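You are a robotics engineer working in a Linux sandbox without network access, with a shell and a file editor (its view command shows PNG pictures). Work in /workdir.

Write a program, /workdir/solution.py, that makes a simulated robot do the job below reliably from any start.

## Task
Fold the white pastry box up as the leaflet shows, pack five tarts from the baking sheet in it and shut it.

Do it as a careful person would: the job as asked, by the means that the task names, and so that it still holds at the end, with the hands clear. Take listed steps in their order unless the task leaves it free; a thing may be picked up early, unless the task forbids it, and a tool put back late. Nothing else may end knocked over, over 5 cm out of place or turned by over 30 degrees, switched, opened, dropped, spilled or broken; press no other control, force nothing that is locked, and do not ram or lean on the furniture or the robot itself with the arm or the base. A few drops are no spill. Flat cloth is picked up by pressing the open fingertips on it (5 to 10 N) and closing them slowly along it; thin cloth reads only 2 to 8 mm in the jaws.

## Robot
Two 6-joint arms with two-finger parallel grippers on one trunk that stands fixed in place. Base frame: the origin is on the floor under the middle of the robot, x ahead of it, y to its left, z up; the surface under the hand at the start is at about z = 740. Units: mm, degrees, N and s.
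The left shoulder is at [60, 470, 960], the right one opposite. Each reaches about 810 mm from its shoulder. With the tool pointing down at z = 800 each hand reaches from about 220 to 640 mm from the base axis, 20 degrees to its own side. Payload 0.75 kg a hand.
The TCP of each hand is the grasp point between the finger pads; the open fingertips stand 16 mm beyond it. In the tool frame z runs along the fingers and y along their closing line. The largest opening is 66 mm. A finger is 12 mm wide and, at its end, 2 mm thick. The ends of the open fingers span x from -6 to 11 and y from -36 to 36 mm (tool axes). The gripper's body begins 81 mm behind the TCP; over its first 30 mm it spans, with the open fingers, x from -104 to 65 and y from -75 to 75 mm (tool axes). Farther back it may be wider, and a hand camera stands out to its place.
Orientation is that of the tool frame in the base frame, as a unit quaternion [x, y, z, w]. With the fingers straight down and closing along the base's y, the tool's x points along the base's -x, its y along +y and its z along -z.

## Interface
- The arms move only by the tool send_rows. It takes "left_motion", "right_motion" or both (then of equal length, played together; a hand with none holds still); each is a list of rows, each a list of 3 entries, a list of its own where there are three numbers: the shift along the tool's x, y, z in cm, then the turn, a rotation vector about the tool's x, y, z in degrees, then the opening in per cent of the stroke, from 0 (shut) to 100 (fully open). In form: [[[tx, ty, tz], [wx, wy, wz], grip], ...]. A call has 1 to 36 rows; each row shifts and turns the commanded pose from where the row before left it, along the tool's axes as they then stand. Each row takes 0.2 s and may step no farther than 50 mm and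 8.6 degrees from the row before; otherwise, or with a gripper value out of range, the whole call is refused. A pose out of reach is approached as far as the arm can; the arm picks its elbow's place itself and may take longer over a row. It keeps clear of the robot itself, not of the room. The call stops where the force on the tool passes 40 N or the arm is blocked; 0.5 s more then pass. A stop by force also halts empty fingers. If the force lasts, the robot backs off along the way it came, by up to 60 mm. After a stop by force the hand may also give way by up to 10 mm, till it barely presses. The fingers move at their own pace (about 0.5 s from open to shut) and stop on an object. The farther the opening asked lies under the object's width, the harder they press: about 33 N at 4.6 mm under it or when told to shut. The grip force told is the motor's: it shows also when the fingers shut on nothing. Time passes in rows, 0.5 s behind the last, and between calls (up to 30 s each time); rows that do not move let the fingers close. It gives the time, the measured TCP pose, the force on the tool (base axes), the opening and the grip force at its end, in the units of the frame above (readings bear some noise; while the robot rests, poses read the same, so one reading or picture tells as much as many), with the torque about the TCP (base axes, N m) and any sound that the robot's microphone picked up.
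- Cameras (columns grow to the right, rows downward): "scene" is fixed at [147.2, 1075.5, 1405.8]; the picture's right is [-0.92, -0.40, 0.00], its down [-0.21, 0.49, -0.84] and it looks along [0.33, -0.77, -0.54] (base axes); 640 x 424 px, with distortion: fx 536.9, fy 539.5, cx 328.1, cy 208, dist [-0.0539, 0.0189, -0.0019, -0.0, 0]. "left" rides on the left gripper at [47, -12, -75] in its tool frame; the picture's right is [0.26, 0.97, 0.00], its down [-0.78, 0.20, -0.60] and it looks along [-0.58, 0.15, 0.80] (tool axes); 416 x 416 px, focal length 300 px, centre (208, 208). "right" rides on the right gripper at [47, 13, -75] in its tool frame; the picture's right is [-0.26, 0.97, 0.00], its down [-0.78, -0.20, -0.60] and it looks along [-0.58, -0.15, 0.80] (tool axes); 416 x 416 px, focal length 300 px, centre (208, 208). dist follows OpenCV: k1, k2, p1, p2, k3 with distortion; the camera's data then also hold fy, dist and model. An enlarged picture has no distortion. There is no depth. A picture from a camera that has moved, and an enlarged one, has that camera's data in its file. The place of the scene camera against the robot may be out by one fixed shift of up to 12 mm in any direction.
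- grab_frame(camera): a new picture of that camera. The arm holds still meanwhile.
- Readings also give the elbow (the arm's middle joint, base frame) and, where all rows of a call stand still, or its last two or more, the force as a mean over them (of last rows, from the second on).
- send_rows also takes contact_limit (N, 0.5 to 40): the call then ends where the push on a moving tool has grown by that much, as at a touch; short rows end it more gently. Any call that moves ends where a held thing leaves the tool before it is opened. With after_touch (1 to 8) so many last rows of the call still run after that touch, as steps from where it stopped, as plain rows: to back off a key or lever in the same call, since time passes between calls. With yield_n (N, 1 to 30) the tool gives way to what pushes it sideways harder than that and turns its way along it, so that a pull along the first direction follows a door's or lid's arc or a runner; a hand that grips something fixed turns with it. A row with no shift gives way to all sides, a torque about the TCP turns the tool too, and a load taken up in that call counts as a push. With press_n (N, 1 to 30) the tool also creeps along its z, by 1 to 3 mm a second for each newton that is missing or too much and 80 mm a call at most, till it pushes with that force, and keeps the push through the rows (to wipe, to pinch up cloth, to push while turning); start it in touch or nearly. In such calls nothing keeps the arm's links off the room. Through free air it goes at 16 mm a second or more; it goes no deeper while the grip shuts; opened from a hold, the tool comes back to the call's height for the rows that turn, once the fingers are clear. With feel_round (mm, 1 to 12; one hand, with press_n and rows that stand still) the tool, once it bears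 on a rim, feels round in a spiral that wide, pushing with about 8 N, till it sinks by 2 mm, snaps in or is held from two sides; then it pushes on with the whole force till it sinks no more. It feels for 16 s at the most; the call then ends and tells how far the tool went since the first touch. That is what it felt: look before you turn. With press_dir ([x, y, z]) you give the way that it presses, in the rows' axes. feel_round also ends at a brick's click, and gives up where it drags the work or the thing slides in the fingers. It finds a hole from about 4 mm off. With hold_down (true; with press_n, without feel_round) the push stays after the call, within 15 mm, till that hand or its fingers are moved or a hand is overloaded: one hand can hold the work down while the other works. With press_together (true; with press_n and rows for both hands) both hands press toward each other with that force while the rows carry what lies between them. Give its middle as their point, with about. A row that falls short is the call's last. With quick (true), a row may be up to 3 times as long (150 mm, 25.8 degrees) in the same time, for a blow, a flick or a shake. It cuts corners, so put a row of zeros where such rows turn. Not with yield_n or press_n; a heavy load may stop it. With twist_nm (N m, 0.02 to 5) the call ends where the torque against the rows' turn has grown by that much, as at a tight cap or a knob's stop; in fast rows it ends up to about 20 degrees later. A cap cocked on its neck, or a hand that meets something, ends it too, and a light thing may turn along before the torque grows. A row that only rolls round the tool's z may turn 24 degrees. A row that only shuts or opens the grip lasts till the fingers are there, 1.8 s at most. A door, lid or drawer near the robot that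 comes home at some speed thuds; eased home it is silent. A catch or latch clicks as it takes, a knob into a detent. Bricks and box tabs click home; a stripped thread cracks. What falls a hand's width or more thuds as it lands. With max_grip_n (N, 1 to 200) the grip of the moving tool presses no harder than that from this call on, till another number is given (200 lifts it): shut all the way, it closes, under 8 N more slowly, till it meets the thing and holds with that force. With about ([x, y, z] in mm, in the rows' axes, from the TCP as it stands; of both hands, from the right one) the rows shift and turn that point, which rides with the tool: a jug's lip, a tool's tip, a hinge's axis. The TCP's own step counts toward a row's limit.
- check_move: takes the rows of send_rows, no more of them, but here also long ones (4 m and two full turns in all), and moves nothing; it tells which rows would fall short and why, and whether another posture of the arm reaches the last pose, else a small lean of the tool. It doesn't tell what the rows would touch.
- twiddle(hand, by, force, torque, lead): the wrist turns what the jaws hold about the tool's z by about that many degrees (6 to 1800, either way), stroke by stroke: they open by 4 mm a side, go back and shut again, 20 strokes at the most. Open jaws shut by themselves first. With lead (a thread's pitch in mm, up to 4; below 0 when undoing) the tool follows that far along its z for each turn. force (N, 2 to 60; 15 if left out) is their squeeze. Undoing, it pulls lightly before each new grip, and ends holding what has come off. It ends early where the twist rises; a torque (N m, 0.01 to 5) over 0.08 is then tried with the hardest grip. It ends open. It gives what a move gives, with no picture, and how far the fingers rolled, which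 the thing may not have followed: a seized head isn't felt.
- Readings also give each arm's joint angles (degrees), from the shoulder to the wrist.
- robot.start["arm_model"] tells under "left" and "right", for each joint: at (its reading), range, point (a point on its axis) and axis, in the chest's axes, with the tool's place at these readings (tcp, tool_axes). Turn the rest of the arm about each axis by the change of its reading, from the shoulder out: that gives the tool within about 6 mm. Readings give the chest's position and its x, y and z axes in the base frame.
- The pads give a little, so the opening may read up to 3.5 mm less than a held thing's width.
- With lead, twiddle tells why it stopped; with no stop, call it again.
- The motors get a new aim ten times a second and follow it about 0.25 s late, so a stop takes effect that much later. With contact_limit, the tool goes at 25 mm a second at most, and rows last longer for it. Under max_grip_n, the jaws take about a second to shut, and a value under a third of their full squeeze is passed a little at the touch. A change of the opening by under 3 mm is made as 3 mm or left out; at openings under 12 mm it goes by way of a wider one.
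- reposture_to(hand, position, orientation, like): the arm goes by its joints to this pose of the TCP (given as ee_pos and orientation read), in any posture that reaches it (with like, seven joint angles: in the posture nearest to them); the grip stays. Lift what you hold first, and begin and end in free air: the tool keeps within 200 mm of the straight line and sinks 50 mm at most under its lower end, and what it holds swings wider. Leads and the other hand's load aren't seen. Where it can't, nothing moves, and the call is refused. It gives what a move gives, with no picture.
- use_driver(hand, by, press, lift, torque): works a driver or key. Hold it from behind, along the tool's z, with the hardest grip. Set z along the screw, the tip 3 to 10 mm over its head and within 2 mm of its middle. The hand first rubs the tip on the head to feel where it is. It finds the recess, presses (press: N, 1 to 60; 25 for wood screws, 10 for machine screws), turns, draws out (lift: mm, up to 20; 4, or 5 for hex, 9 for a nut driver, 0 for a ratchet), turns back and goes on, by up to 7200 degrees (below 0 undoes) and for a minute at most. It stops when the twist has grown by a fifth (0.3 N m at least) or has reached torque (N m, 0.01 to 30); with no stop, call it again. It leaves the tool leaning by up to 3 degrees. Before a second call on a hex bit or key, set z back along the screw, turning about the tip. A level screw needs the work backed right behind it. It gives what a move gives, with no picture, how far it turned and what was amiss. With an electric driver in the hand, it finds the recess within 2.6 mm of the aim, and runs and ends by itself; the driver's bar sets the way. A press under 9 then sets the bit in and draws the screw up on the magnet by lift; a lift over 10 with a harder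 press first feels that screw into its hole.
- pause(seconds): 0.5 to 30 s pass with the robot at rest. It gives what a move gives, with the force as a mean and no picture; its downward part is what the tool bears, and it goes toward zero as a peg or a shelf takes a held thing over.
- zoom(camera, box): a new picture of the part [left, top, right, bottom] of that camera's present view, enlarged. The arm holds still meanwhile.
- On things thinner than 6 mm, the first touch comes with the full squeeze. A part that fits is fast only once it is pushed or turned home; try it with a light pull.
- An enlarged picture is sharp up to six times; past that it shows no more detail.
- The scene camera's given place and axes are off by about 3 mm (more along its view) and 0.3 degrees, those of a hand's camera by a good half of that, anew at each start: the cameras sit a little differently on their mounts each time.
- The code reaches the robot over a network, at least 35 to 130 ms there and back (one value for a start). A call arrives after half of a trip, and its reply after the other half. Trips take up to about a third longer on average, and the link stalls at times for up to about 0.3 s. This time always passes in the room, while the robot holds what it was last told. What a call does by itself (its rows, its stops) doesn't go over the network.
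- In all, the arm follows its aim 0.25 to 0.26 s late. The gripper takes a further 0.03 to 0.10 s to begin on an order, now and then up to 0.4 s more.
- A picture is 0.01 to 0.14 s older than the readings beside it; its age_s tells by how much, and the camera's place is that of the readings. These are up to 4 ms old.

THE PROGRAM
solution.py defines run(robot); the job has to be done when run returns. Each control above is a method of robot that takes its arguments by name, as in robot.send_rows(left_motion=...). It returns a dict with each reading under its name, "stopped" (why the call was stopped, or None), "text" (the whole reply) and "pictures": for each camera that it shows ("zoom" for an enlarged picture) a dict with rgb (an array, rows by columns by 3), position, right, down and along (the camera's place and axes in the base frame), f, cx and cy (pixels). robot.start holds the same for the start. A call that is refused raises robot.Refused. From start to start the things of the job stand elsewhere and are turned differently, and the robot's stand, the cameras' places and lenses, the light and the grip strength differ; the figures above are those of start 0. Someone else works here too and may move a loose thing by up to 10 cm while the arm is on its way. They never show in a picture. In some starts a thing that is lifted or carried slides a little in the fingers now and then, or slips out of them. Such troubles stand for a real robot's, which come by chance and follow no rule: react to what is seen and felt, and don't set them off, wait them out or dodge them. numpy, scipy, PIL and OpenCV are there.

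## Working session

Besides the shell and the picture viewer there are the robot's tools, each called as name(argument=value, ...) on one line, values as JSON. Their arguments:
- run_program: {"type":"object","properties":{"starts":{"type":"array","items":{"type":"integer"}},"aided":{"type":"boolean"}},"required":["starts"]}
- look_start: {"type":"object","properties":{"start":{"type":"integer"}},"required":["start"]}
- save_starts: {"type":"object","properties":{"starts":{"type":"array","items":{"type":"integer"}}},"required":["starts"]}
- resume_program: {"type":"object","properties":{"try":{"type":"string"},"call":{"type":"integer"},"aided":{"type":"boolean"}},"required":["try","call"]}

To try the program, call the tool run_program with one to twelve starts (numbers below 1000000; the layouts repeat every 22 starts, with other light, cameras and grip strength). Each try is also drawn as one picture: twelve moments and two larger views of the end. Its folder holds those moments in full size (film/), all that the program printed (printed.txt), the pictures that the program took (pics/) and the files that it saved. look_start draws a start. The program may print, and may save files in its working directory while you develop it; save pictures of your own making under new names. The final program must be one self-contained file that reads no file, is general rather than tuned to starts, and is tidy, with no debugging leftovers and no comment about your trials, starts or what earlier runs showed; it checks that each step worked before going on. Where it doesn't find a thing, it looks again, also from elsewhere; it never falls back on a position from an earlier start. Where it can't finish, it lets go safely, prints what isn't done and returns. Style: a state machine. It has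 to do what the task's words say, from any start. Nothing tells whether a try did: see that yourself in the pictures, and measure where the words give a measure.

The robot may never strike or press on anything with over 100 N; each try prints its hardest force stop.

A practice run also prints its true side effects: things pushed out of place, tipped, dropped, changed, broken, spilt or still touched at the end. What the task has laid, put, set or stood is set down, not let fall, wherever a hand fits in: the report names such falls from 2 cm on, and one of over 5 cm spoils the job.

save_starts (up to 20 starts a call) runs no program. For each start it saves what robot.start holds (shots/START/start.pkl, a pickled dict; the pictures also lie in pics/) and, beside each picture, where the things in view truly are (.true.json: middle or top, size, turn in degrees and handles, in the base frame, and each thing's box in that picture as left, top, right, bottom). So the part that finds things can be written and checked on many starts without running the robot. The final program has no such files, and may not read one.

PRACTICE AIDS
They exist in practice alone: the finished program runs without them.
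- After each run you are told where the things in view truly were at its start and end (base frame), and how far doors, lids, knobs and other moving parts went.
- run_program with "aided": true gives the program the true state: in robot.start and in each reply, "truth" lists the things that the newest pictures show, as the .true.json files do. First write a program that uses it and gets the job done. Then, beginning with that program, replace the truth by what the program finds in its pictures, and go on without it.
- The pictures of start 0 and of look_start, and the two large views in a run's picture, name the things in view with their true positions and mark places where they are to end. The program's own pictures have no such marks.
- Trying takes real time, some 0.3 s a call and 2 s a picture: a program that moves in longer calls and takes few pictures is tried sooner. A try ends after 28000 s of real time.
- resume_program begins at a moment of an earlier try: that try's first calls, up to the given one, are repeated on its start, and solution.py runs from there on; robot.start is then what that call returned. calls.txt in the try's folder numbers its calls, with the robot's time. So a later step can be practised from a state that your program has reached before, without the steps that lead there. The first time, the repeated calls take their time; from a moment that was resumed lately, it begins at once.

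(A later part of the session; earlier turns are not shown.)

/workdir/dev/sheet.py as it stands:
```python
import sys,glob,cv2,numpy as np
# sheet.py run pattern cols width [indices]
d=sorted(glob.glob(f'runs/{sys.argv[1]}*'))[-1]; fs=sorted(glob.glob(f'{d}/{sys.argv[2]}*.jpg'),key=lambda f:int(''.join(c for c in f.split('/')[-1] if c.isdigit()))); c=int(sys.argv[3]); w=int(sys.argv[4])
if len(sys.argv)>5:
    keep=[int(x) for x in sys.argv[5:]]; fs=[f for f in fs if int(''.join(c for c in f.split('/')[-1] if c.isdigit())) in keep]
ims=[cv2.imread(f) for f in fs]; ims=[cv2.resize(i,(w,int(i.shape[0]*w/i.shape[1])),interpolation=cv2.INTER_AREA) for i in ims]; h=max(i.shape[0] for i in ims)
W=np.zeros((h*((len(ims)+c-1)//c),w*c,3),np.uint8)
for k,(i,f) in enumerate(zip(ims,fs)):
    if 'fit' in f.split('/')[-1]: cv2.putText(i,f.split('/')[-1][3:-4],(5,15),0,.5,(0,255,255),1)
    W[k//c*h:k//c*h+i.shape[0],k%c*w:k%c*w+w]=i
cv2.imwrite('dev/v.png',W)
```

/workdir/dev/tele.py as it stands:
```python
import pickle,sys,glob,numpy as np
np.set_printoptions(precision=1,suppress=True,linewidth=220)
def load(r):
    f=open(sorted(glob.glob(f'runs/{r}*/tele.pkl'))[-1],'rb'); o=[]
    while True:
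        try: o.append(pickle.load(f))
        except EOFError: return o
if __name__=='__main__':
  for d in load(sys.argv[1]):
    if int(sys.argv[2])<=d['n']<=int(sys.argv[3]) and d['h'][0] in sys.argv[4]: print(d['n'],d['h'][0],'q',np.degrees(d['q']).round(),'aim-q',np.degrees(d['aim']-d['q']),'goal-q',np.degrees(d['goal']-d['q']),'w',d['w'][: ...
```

resume_program(try="047_start15", call=238, aided=true)

```text
start 15: the program ran to its end; ended at 403 s after 33 calls; force stops 1, the hardest at 40 N; side effects: tart sheet was pushed out of place; picture: runs/048_start15/film.png
truly, at the start (base frame, mm): white pastry box middle [338.0, 277.0, 741.0], turned -87.0 degrees; tart middle [497.0, -5.0, 753.0], turned 136.0 degrees; white pastry box inside top [339.0, 277.0, 743.0], turned -87.0 degrees; tart middle [357.0, -37.0, 753.0], turned -104.0 degrees; tart middle [387.0, -121.0, 753.0], turned -64.0 degrees; tart middle [412.0, 21.0, 753.0], turned 176.0 degrees; tart middle [442.0, -63.0, 753.0], turned -144.0 degrees; baking sheet middle [413.0, -35.0, 744.0], turned 136.0 degrees; white pastry box right side middle [345.0, 156.0, 741.0], turned to 0.0 degrees (shut 90.0, open 0.0); white pastry box back wall middle [434.0, 283.0, 741.0], turned to -0.0 degrees (shut 90.0, open 0.0); white pastry box front wall middle [241.0, 272.0, 741.0], turned to -0.0 degrees (shut 90.0, open 0.0); white pastry box right back ear middle [441.0, 162.0, 741.0], turned to 0.0 degrees (shut 90.0, open 0.0); white pastry box right front ear middle [246.0, 150.0, 741.0], turned to -0.0 degrees (shut 90.0, open 0.0); white pastry box wall top middle [215.0, 270.0, 741.0], turned to -0.0 degrees (shut 90.0, open 0.0); white pastry box inner wall middle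 [190.0, 269.0, 741.0], turned to 0.0 degrees (shut 90.0, open 0.0); white pastry box left side middle [330.0, 399.0, 741.0], turned to 0.0 degrees (shut 90.0, open 0.0)
truly, at the end (base frame, mm): white pastry box middle [488.0, 8.0, 741.0], turned -91.0 degrees; tart middle [480.0, -332.0, 753.0], turned 137.0 degrees; white pastry box inside top [490.0, 8.0, 743.0], turned -91.0 degrees; tart middle [340.0, -365.0, 753.0], turned -103.0 degrees; tart middle [372.0, -449.0, 753.0], turned -63.0 degrees; tart middle [394.0, -307.0, 753.0], turned 177.0 degrees; tart middle [426.0, -391.0, 753.0], turned -143.0 degrees; white pastry box inner wall middle [374.0, 10.0, 803.0], turned to 1.4 degrees (shut 90.0, open 0.0); white pastry box right front ear middle [415.0, -61.0, 764.0], turned to 88.0 degrees (shut 90.0, open 0.0); white pastry box right side middle [486.0, -91.0, 764.0], turned to 90.1 degrees (shut 90.0, open 0.0); white pastry box wall top middle [384.0, 10.0, 780.0], turned to 12.3 degrees (shut 90.0, open 0.0); white pastry box front wall middle [400.0, 9.0, 759.0], turned to 51.7 degrees (shut 90.0, open 0.0); white pastry box left front ear middle [418.0, 80.0, 765.0], turned to 89.9 degrees (shut 90.0, open 0.0); white pastry box right back ear middle [558.0, -67.0, 764.0], turned to 87.6 degrees (shut 90.0, open 0.0); white pastry box left side middle [490.0, 108.0, 764.0], turned to 87.4 degrees (shut 90.0, open 0.0); baking sheet middle [397.0, -362.0, 744.0], turned 137.0 degrees
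truly, parts that move: white pastry box right side turns from 90 (shut) to 0 (open) degrees: 0 at the start, 0 to 93 on the way, 90.1 at the end; white pastry box back wall turns from 90 (shut) to 0 (open) degrees: -0 at the start, -0.7 to 0.3 on the way, 0 at the end; white pastry box front wall turns from 90 (shut) to 0 (open) degrees: -0 at the start, -0 to 90.6 on the way, 51.7 at the end; white pastry box right back ear turns from 90 (shut) to 0 (open) degrees: 0 at the start, -39.5 to 150.5 on the way, 87.6 at the end; white pastry box right front ear turns from 90 (shut) to 0 (open) degrees: -0 at the start, -39.5 to 150.2 on the way, 88 at the end; white pastry box wall top turns from 90 (shut) to 0 (open) degrees: -0 at the start, -0 to 28.4 on the way, 12.3 at the end; white pastry box inner wall turns from 90 (shut) to 0 (open) degrees: 0 at the start, 0 to 12.7 on the way, 1.4 at the end; white pastry box left side turns from 90 (shut) to 0 (open) degrees: 0 at the start, 0 to 88.4 on the way, 87.4 at the end
```

```bash
cd /workdir; cat runs/048*/log.txt; python dev/sheet.py 048 snap 5 380
```

```text
from 047_start15 poked 2.0
  1 up [425,11,2] sideL=87 sideR=90 earFL=90 earFR=90 earBL=88 earBR=88 front=87 top=4 inner=3 l:lag[-6.  -4.2 -0.8] F[-1. -1.  4.] g44 r:lag[ 0.5  0.1 -0.5] F[-2. -3. 17.] g0
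  2 (6, 5, 200, 3.5) [425,11,2] front=91 top=8 inner=6 l:lag[-2.9 -3.8  0.5] F[-6. 10.  4.] g44 r:lag[ 0.5  0.1 -0.4] F[ 6.  4. 19.] g0
  3 (11, 9, 220, 6.5) [425,11,2] top=13 inner=10 l:lag[-1.7 -3.7  4.1] F[-8. 10.  3.] g44 r:lag[ 0.5  0.2 -0.3] F[12.  7. 18.] g0
  4 (19, 14, 232, 10.5) [425,11,2] top=24 inner=13 l:lag[-2.1 -3.9  5.1] F[-9.  7.  6.] g44 r:lag[ 0.5  0.2 -0.4] F[ 9.  4. 17.] g0
  5 (28, 17, 240, 12.5) [425,11,2] l:lag[ 3.2 -3.3  1.5] F[-14.  12.  16.] g43 r:lag[ 0.4  0.4 -0.2] F[ 9.  5. 17.] g0
  6 (45, 12, 250, 9.5) [425,10,1] top=27 l:lag[ 8.1 -2.  -4.7] F[-18.  20.  22.] g43 r:lag[-0.3  1.8  0.1] F[11.  6. 19.] g0
   >> 264 ['stopped in row 3 (left hand): the force on the tool passed its limit at 40 N (the readings are from after the stop); the commanded pose is now the measured one']
TROUBLE a move was stopped: stopped in row 3 (left hand): the force on the tool passed its limit at 40 N (the readings are from after the stop); the commanded pose is now the measured one
  7 trouble [427,8,1] l:lag[0. 0. 0.] F[ 3. -8.  2.] g44 r:lag[0. 0. 0.] F[-2. -3.  4.] g0
   survey 8: 0 of 3 fit
   survey 9: 0 of 3 fit
Traceback (most recent call last):
  File "solution.py", line 1084, in run
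    try: f(robot)
         ~^^^^^^^
  File "solution.py", line 1128, in run
    step(g,'rolled',g.roll_front)
    ~~~~^^^^^^^^^^^^^^^^^^^^^^^^^
  File "solution.py", line 1081, in step
    g.inspect(*look); mark(g,name)
    ~~~~~~~~~^^^^^^^
  File "solution.py", line 815, in inspect
    raise Trouble('the box is not in sight')
<run_path>.Trouble: the box is not in sight
```

View /workdir/dev/v.png

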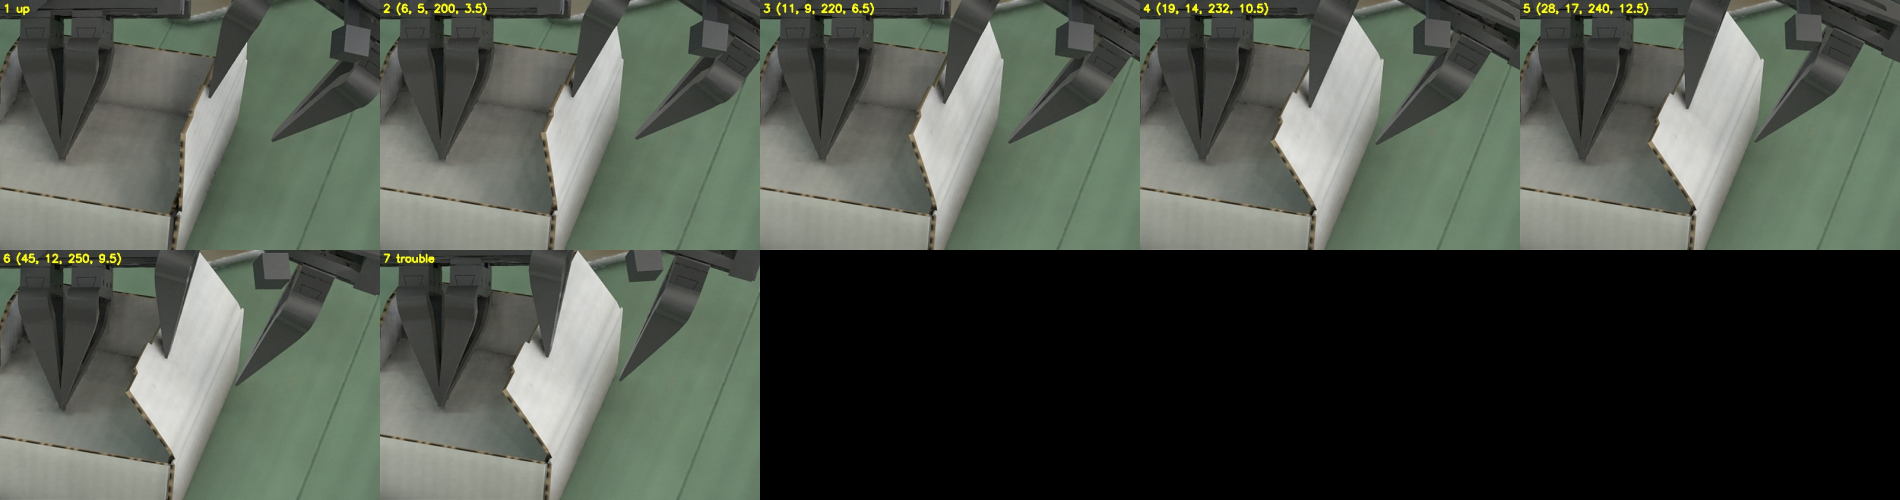

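```bash
cd /workdir; python dev/tele.py 048 243 265 lr | cut -c1-190; python - <<'EOF'
import cv2,numpy as np
a=[cv2.imread(f'runs/048_start15/snap00{k}.jpg') for k in (4,6)]
cv2.imwrite('dev/v.png',np.hstack([cv2.resize(i[20:424,160:500],None,fx=2.4,fy=2.4,interpolation=cv2.INTER_CUBIC) for i in a]))
EOF
ls runs/048*/film runs/048*/pics | head -60 | tr '\n' ' '
```

```text
243 l q [ 42.  -7. 115.  -4.  71.   4.] aim-q [-0.2 -0.9 -0.4  0.1  0.  -0.4] goal-q [-0.1  0.2 -0.4 -0.  -0.1 -0.2] w [0. 0. 0.] F [ 3.9 -4.7 -2. ] tau [ 0.4  0.5 -1.4  0.1 -1.4  0. ]
243 r q [ 40.  59.  58.  36.  57. 114.] aim-q [ 0.2  1.2  1.3 -1.5 -0.1  0.2] goal-q [ 0.1 -0.1  0.2 -0.3 -0.1  0.3] w [  0.   0. -14.] F [ 5.9  4.7 18.9] tau [ -0.9 -12.8  -8.1   2.1  -1.6 
244 l q [ 73.  30.  87. -17.  60. -18.] aim-q [-0.1  0.  -1.3 -0.2  0.1 -0.2] goal-q [-0.1  0.3 -0.5  0.1  0.3  0.1] w [0. 0. 0.] F [-4.   9.6  1.3] tau [-0.1  0.4  3.   0.4  2.   0. ]
244 r q [ 40.  59.  58.  36.  57. 114.] aim-q [ 0.1  1.2  1.3 -1.3 -0.1  0.1] goal-q [ 0.1 -0.1  0.2 -0.1 -0.1  0.3] w [  0.   0. -14.] F [ 2.9  3.8 18.9] tau [  0.1 -12.3  -7.3   2.   -1.  
245 l q [ 73.  35.  89. -18.  53. -15.] aim-q [-0.1 -0.1 -0.4 -0.2 -0.4  0. ] goal-q [-0.2  0.2 -0.4  0.1 -0.2 -0. ] w [0. 0. 0.] F [ 1.1 -2.4  2.9] tau [-0.1 -1.6 -1.5 -0.2 -0.3  0. ]
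245 r q [ 40.  59.  58.  36.  57. 114.] aim-q [ 0.1  1.2  1.3 -1.3 -0.1  0.1] goal-q [ 0.1 -0.1  0.2 -0.1 -0.1  0.3] w [  0.   0. -14.] F [ 3.7  3.6 19.5] tau [ -0.4 -12.7  -7.6   2.1  -1.1 
246 l q [ 71.  35.  88. -39.  52.  -4.] aim-q [-0.5 -0.1 -0.4 -0.6  0.   0.3] goal-q [ 0.8  0.2 -0.3  0.2  0.1  0.3] w [3.5 0.1 0.1] F [-1.4 -1.   4.1] tau [ 0.7 -1.9 -1.1 -0.   0.1  0. ]
246 r q [ 40.  59.  58.  36.  57. 114.] aim-q [ 0.9  1.3  1.5 -1.2  0.1  0.2] goal-q [ 0.1 -0.1  0.2 -0.1 -0.5  0.4] w [ -2.3  -0.1 -14. ] F [-2.5 -3.3 17.1] tau [-0.4 -9.7 -4.4  1.4  0.2  0
249 l q [ 69.  36.  87. -37.  52.  -8.] aim-q [-0.9 -0.1 -1.2 -0.1 -0.1 -0.2] goal-q [ 0.4  0.1 -0.4  0.2  0.   0. ] w [ 3.3  0.1 -1.2] F [-5.5  9.8  3.7] tau [-0.3 -0.4  2.8  0.4  2.2 -0. ]
249 r q [ 40.  59.  58.  36.  57. 114.] aim-q [ 0.9  1.2  1.6 -1.1 -0.1  0.1] goal-q [ 0.1 -0.2  0.4 -0.1 -0.6  0.3] w [ -2.1  -0.1 -14. ] F [ 6.5  3.9 18.6] tau [ -1.4 -12.5  -7.9   1.9  -1
252 l q [ 68.  37.  85. -34.  53. -11.] aim-q [-1.7 -0.2 -1.  -0.   0.3 -0.2] goal-q [ 0.3 -0.3 -0.4  0.3  0.1 -0. ] w [ 5.   0.2 -4.2] F [-7.8  9.6  3.2] tau [ 1.  -0.3  2.8  0.7  1.7 -0.1]
252 r q [ 40.  59.  58.  36.  57. 114.] aim-q [ 1.3  1.3  1.5 -1.2  0.4  0.2] goal-q [ 0.1 -0.1  0.2 -0.2 -0.4  0.4] w [ -3.2  -0.1 -14. ] F [12.4  7.2 18.2] tau [ -2.8 -13.6  -9.8   1.9  -2
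255 l q [ 66.  38.  83. -30.  53. -16.] aim-q [-2.1  0.  -0.6 -0.1  0.1  0.2] goal-q [ 0.3 -0.5 -0.2  0.1  0.   0.4] w [ 6.5  0.2 -8.3] F [-8.6  7.4  5.7] tau [ 1.8 -1.8  1.5  0.6  1.4 -0. ]
255 r q [ 40.  59.  58.  36.  57. 114.] aim-q [ 1.6  1.3  1.7 -1.   0.4  0.1] goal-q [ 0.1 -0.2  0.4 -0.1 -0.6  0.3] w [ -4.2  -0.1 -14. ] F [ 8.7  4.  17.2] tau [ -2.5 -12.3  -8.3   1.6  -2
258 l q [ 65.  38.  81. -26.  54. -19.] aim-q [-2.5  1.  -0.8 -0.1 -0.3 -0.9] goal-q [-0.2  0.2 -0.6 -0.1 -0.4 -0.6] w [  6.2   0.2 -10.8] F [-13.7  12.5  16.5] tau [ 2.4 -6.7  0.6  0.4  2.6
258 r q [ 40.  59.  58.  36.  57. 114.] aim-q [ 1.6  1.3  1.6 -1.1  0.5  0.8] goal-q [ 0.1 -0.1  0.3 -0.2 -0.5  1. ] w [ -4.1  -0.1 -14. ] F [ 8.7  4.7 17.3] tau [ -1.9 -12.2  -8.2   1.8  -1
261 l q [ 63.  39.  78. -20.  57. -24.] aim-q [-2.   1.6 -1.   0.2 -0.9 -2.2] goal-q [-0.7  1.  -0.8 -0.  -1.1 -2. ] w [ 3.2  0.1 -8.9] F [-18.2  20.2  22.3] tau [ 2.  -8.6  1.8  0.4  4.4  0
261 r q [ 40.  59.  58.  36.  57. 114.] aim-q [ 1.1  1.2  1.5 -1.2 -0.1  0.9] goal-q [ 0.3 -0.2  0.3 -0.2 -0.7  1.1] w [ -2.1  -0.1 -14. ] F [10.8  5.5 19.4] tau [ -2.3 -13.3  -9.    2.2  -1
264 l q [ 62.  40.  75. -16.  60. -27.] aim-q [-2.8  2.7 -2.4  2.6  0.  -5. ] goal-q [-2.2  2.2 -2.1  2.3 -0.2 -4.8] w [ 1.3  0.  -7.4] F [ 3.4 -8.2  1.9] tau [ 0.7 -2.  -3.2 -0.1 -1.6  0.1]
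264 r q [ 40.  59.  58.  36.  57. 114.] aim-q [ 0.8  1.2  1.5 -1.3 -0.5  0.9] goal-q [ 0.4 -0.2  0.3 -0.1 -0.8  1.1] w [ -0.8  -0.  -14. ] F [-1.9 -2.7  4.5] tau [-0.2 -2.2 -0.6  0.1  0.3 -0
runs/048_start15/film: 00_201s.png 01_227s.png 02_241s.png 03_272s.png 04_303s.png 05_340s.png 06_359s.png 07_387s.png 08_390s.png 09_392s.png 10_394s.png 11_403s.png  runs/048_start15/pics: 277_zoom.json 277_zoom.png 278_scene.json 278_scene.png 286_zoom.json 286_zoom.png 287_scene.json 287_scene.png 289_zoom.json 289_zoom.png 290_scene.json 290_scene.png 292_zoom.json 292_zoom.png 293_scene.json 293_scene.png 295_zoom.json 295_zoom.png 296_scene.json 296_scene.png 298_zoom.json 298_zoom.png 299_scene.json 299_scene.png 301_zoom.json 301_zoom.png 302_scene.json 302_scene.png 304_zoom.json 304_zoom.png 305_scene.json 305_scene.png 308_left.json 308_left.png 309_right.json 309_right.png 310_zoom.json 310_zoom.png 
```

View /workdir/dev/v.png

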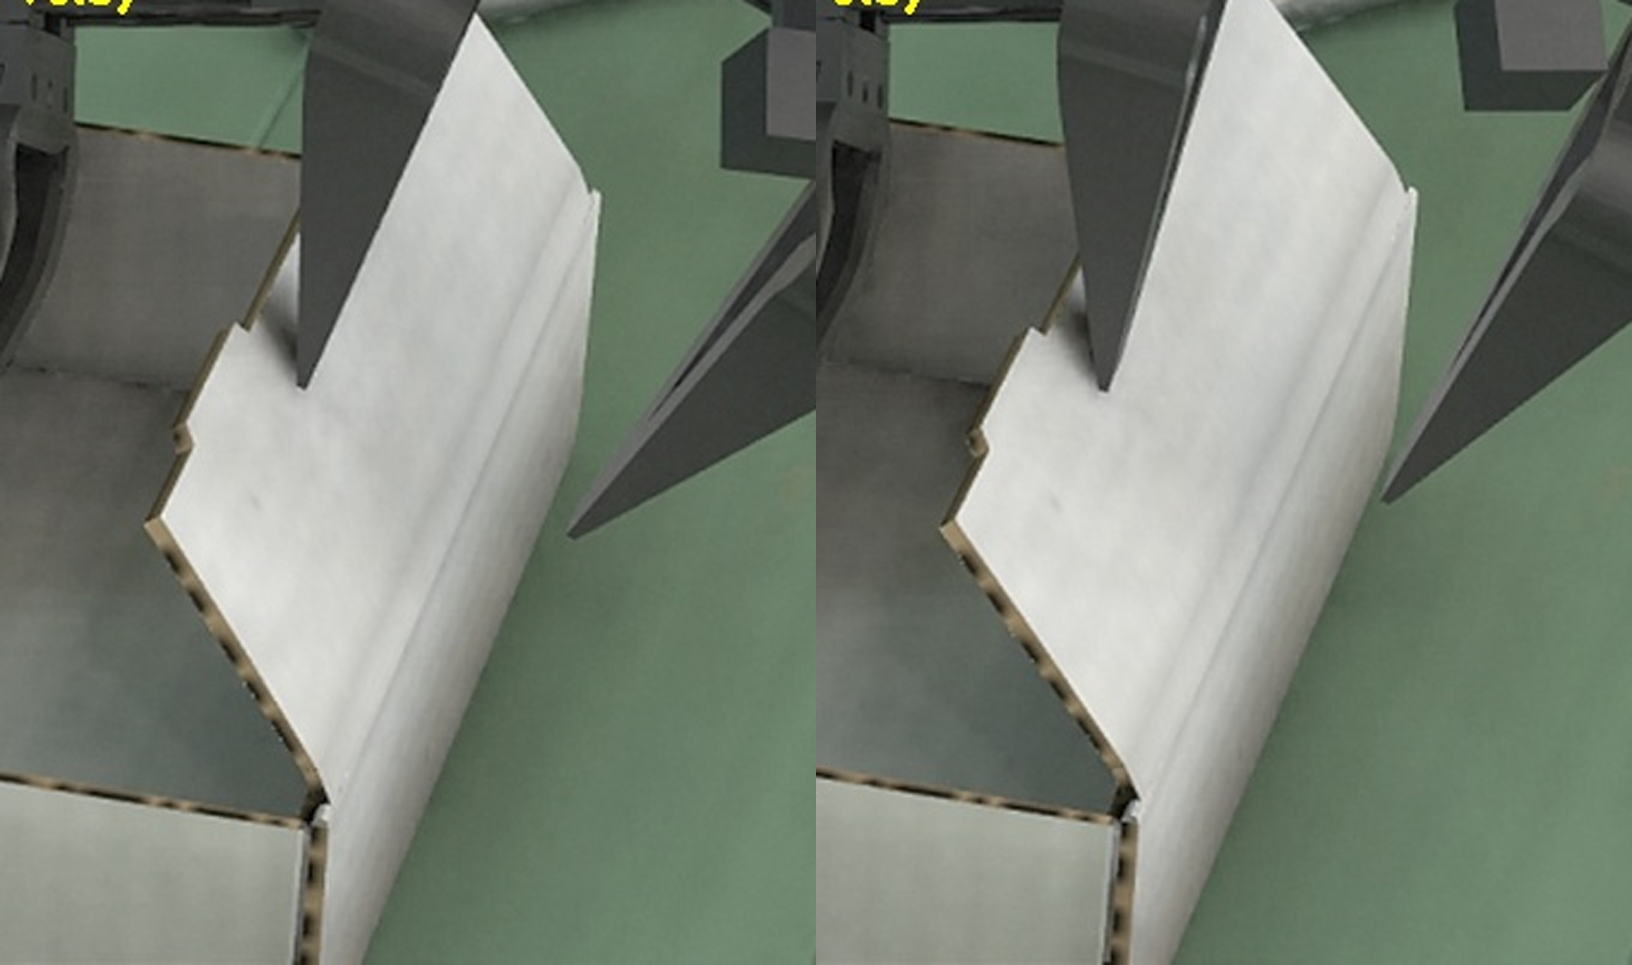

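```bash
cd /workdir; wc -l src/* dev/*.py; cat src/a_geometry.py
```

```text
   245 src/a_geometry.py
   316 src/b_vision.py
   185 src/c_rig.py
   258 src/d_hands.py
    18 dev/a1.py
    16 dev/a2.py
    31 dev/a3.py
    14 dev/a4.py
    13 dev/a5.py
    11 dev/a6.py
    27 dev/a7.py
    29 dev/calib.py
     4 dev/d1.py
     4 dev/d2.py
    82 dev/dry.py
    24 dev/e1.py
     8 dev/e10.py
    22 dev/e11.py
    29 dev/e12.py
     6 dev/e13.py
    14 dev/e14.py
    29 dev/e15.py
    10 dev/e16.py
    30 dev/e17.py
     9 dev/e18.py
     6 dev/e19.py
    22 dev/e2.py
     7 dev/e20.py
     6 dev/e21.py
     7 dev/e22.py
     9 dev/e23.py
     9 dev/e24.py
     5 dev/e25.py
    35 dev/e3.py
    23 dev/e4.py
    19 dev/e5.py
    11 dev/e6.py
    25 dev/e7.py
    16 dev/e8.py
    26 dev/e9.py
    45 dev/fold.py
    16 dev/geo.py
    90 dev/h.py
    71 dev/k0.py
    11 dev/lay.py
    20 dev/lay2.py
     8 dev/m1.py
    20 dev/mont.py
    77 dev/old_moves.py
    11 dev/sheet.py
    15 dev/stitch.py
    15 dev/sv.py
    10 dev/tele.py
    20 dev/top.py
    12 dev/top2.py
   126 dev/v0.py
  2227 total
"""Fold the pastry box, pack five tarts in it and shut it.

Lengths are in mm and crease angles in degrees. The box frame lies in the middle of the floor panel:
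u points to the lid, v to the left, w up.
"""
import cv2
import numpy as np
from scipy.spatial.transform import Rotation

TABLE = 740.0
HANDS = ('left', 'right')
SIGN = {'left': 1, 'right': -1}
OTHER = {'left': 'right', 'right': 'left'}


# ---------------------------------------------------------------- geometry

def unit(degrees):
    return np.array([np.cos(np.radians(degrees)), np.sin(np.radians(degrees))])


def bearing(vector):
    return np.degrees(np.arctan2(vector[1], vector[0]))


def wrapped(degrees):
    return (degrees + 180) % 360 - 180


def rot(vector):
    return Rotation.from_rotvec(vector).as_matrix()


def rotvec(matrix):
    return Rotation.from_matrix(matrix).as_rotvec()


def rx(degrees):
    return rot([np.radians(degrees), 0, 0])


def ry(degrees):
    return rot([0, np.radians(degrees), 0])


def rz(degrees):
    return rot([0, 0, np.radians(degrees)])


def pose(place=(0, 0, 0), turn=np.eye(3)):
    T = np.eye(4)
    T[:3, :3], T[:3, 3] = turn, place
    return T


def inv(T):
    return pose(-T[:3, :3].T @ T[:3, 3], T[:3, :3].T)


def apply(T, points):
    return np.asarray(points, float) @ T[:3, :3].T + T[:3, 3]


def from_twist(x):
    return pose(x[:3], rot(x[3:6]))


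def to_twist(T):
    return np.r_[T[:3, 3], rotvec(T[:3, :3])]


def from_axes(place, x, y, z):
    return pose(place, Rotation.from_matrix(np.array([x, y, z], float).T).as_matrix())


def tool(yaw=0, lean=0, toward=0):
    """Fingers down and turned by yaw, then leaning so that they point toward the given bearing."""
    return rz(toward) @ ry(-lean) @ rz(yaw - toward) @ np.diag([-1.0, 1, -1])


def between(A, B, mm, degrees, least=1):
    """Even steps from pose A (left out) to pose B."""
    shift, turn = B[:3, 3] - A[:3, 3], rotvec(A[:3, :3].T @ B[:3, :3])
    n = int(np.ceil(max(1, least, np.linalg.norm(shift) / mm, np.degrees(np.linalg.norm(turn)) / degrees)))
    return [pose(A[:3, 3] + shift * k / n, A[:3, :3] @ rot(turn * k / n)) for k in range(1, n + 1)]


class Kinematics:
    """One arm's joints, as its motors read them."""
    JOINTS = [0, 1, 3, 4, 5, 6]

    def __init__(self, model, chest):
        self.home = np.radians(model['at'])[self.JOINTS]
        self.limits = np.radians(model['range'])[self.JOINTS]
        self.points = np.array(model['point'])[self.JOINTS] + chest
        axes = np.array(model['axis'])[self.JOINTS]
        self.axes = axes / np.linalg.norm(axes, axis=1)[:, None]
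        self.tcp = from_axes(np.array(model['tcp']) + chest, *model['tool_axes'])

    def chain(self, q):
        """The tool's pose, with each joint's place and axis."""
        T, points, axes = np.eye(4), [], []
        for point, axis, R in zip(self.points, self.axes, rot(self.axes * (q - self.home)[:, None])):
            points.append(apply(T, point))
            axes.append(T[:3, :3] @ axis)
            T = T @ pose(point - R @ point, R)
        return T @ self.tcp, np.array(points), np.array(axes)

    def forward(self, q):
        return self.chain(q)[0]

    def jacobian(self, q):
        T, points, axes = self.chain(q)
        return T, np.vstack([np.cross(axes, T[:3, 3] - points).T, axes.T])

    def inverse(self, goal, q):
        """The joint angles nearest to q that reach the goal, and by how much they miss it."""
        weight = np.array([1, 1, 1, 200, 200, 200.0])
        for _ in range(30):
            T, J = self.jacobian(q)
            miss = np.r_[goal[:3, 3] - T[:3, 3], rotvec(goal[:3, :3] @ T[:3, :3].T)] * weight
            if np.linalg.norm(miss) < 0.03:
                break
            J = J * weight[:, None]
            step = np.linalg.solve(J.T @ J + 25 * np.eye(6), J.T @ miss)
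            q = np.clip(q + step * min(1, 0.4 / np.abs(step).max()), *self.limits.T)
        return q, np.linalg.norm(miss)


# ---------------------------------------------------------------- the blank

def mirrored(outline):
    return [(u, -v) for u, v in outline[::-1]]


def whole(half):
    return half + mirrored(half)


HALF_CARD = 1.5
SIDE = [(71, 99), (71, 144), (-71, 144), (-71, 99)]
FRONT_EAR = [(-71, 102.3), (-71, 142.4), (-109.5, 142.4), (-129.3, 132.4), (-129.3, 102.3)]
BACK_EAR = [(71, 142.4), (71, 102.3), (123.5, 102.3), (123.5, 132.4), (103.5, 142.4)]
WING = [(250.2, 94.5), (236.4, 131.2), (166.7, 131.2), (152, 124), (140.5, 116.5), (132.4, 109), (127.5, 101),
        (125.7, 94.5)]
INNER = [(-126, 96.5), (-168.8, 93.7), (-168.8, 71.5), (-171.8, 70), (-171.8, 38.7), (-168.8, 37)]
SLOT = [(-69.5, 36.3), (-69.5, 72.8), (-65, 72.8), (-65, 36.3)]
# name: the panel it hangs on, a point of its crease, the crease's axis, its outline in the flat blank
PANELS = {
    'floor': (None, (0, 0), (1, 0), whole([(74, 99), (-74, 99)])),
    'sideL': ('floor', (0, 99), (1, 0), SIDE),
    'sideR': ('floor', (0, -99), (-1, 0), mirrored(SIDE)),
    'earFL': ('sideL', (-71, 0), (0, 1), FRONT_EAR),
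    'earFR': ('sideR', (-71, 0), (0, 1), mirrored(FRONT_EAR)),
    'earBL': ('sideL', (71, 0), (0, -1), BACK_EAR),
    'earBR': ('sideR', (71, 0), (0, -1), mirrored(BACK_EAR)),
    'front': ('floor', (-74, 0), (0, 1), whole([(-74, 100.5), (-119, 100.5)])),
    'top': ('front', (-119, 0), (0, 1), whole([(-119, 96.5), (-126, 96.5)])),
    'inner': ('top', (-126, 0), (0, 1), whole(INNER)),
    'back': ('floor', (74, 0), (0, -1), whole([(119.5, 99.2), (74, 99.2)])),
    'lid': ('back', (119.5, 0), (0, -1), whole([(257, 94.5), (119.5, 94.5)])),
    'flap': ('lid', (257, 0), (0, -1), whole([(294.2, 77.6), (257, 89)])),
    'wingL': ('lid', (0, 94.5), (1, 0), WING),
    'wingR': ('lid', (0, -94.5), (-1, 0), mirrored(WING)),
}
INDEX = {name: i for i, name in enumerate(PANELS)}
PARENT = [INDEX.get(panel[0], -1) for panel in PANELS.values()]
PIVOTS = np.array([panel[1] + (0,) for panel in PANELS.values()], float)
AXES = np.array([panel[2] + (0,) for panel in PANELS.values()], float)
MASK_ORIGIN = (180, 150)


def blank_tables():
    """Which creases carry each panel, each panel's mask, and samples of all outlines.

    A sample holds its panel, its place, its tangent, its outward normal and the panel across a crease (or -1).
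    """
    carried = np.zeros((len(PANELS), len(PANELS)), bool)
    masks = np.zeros((len(PANELS), 300, 480), np.uint8)
    for i, panel in enumerate(PANELS.values()):
        cv2.fillPoly(masks[i], [np.int32((np.array(panel[3]) + MASK_ORIGIN) * 16)], 1, shift=4)
        if i:
            carried[i] = carried[PARENT[i]]
            carried[i, i] = True
    samples = []
    for i, panel in enumerate(PANELS.values()):
        joined = [j for j in range(len(PANELS)) if PARENT[j] == i or PARENT[i] == j]
        for loop in [panel[3]] + ([] if i else [SLOT, mirrored(SLOT)]):
            for a, b in zip(np.array(loop, float), np.roll(loop, -1, 0)):
                length = np.linalg.norm(b - a)
                tangent, count = (b - a) / length, int(length / 4)
                outward = np.array([tangent[1], -tangent[0]])
                for k in range(count):
                    place = a + (b - a) * (k + 0.5) / count
                    col, row = np.round(place + 1.2 * outward + MASK_ORIGIN).astype(int)
                    across = [j for j in joined if masks[j, row, col]] + [-1]
                    samples.append([i, *place, *tangent, *outward, across[0]])
    return carried, masks, np.array(samples)


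CARRIED, MASKS, SAMPLES = blank_tables()


def panel_frames(angles):
    """Each panel's move from the flat blank to its folded place, in the box frame."""
    turns = rot(AXES * np.radians(angles)[:, None])
    frames = [np.eye(4)]
    for i in range(1, len(PANELS)):
        frames.append(frames[PARENT[i]] @ pose(PIVOTS[i] - turns[i] @ PIVOTS[i], turns[i]))
    return np.array(frames)


def hidden(frames, eye, points, owners):
    """Which points some panel other than their own hides from the eye."""
    result = np.zeros(len(points), bool)
    for i, frame in enumerate(frames):
        local, e = apply(inv(frame), points), apply(inv(frame), eye)
        for w in (-1.2, 1.2):
            t = (w - local[:, 2]) / (e[2] - local[:, 2] + 1e-9)
            hit = local[:, :2] + t[:, None] * (e[:2] - local[:, :2]) + MASK_ORIGIN
            near = (t > 0.006) & (t < 1) & (owners != i) & (hit > 0).all(1) & (hit < (479, 299)).all(1)
            col, row = np.round(hit[near]).astype(int).T
            result[near] |= MASKS[i, row, col] > 0
    return result


def visible_edges(angles, eye):
    """Outline samples that the eye sees: panel, place, tangent, outward normal, and whether the edge is cut."""
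    frames = panel_frames(angles)
    panel, across = SAMPLES[:, 0].astype(int), SAMPLES[:, 7].astype(int)
    height = np.einsum('ki,ki->k', frames[:, :3, 2], eye - frames[:, :3, 3])
    face = np.sign(height)
    crease, bend = across >= 0, angles[np.maximum(panel, across)]
    shared = crease & (face[panel] == face[across])
    inset = shared * face[panel] * HALF_CARD * np.tan(np.radians(np.clip(bend, -90, 90)) / 2)
    flat = np.c_[SAMPLES[:, 1:3] - SAMPLES[:, 5:7] * inset[:, None], face[panel] * HALF_CARD]
    R = frames[panel, :3, :3]
    points = np.einsum('nij,nj->ni', R, flat) + frames[panel, :3, 3]
    keep = ~crease | ((np.abs(bend) > 35) & (~shared | (panel > across)))
    keep &= np.abs(height[panel]) > 0.1 * np.linalg.norm(eye - points, axis=1)
    keep[keep] = ~hidden(frames, eye, points[keep], panel[keep])
    tangent = np.einsum('nij,nj->ni', R[:, :, :2], SAMPLES[:, 3:5])
    outward = np.einsum('nij,nj->ni', R[:, :, :2], SAMPLES[:, 5:7])
    return panel[keep], points[keep], tangent[keep], outward[keep], ~crease[keep]
```

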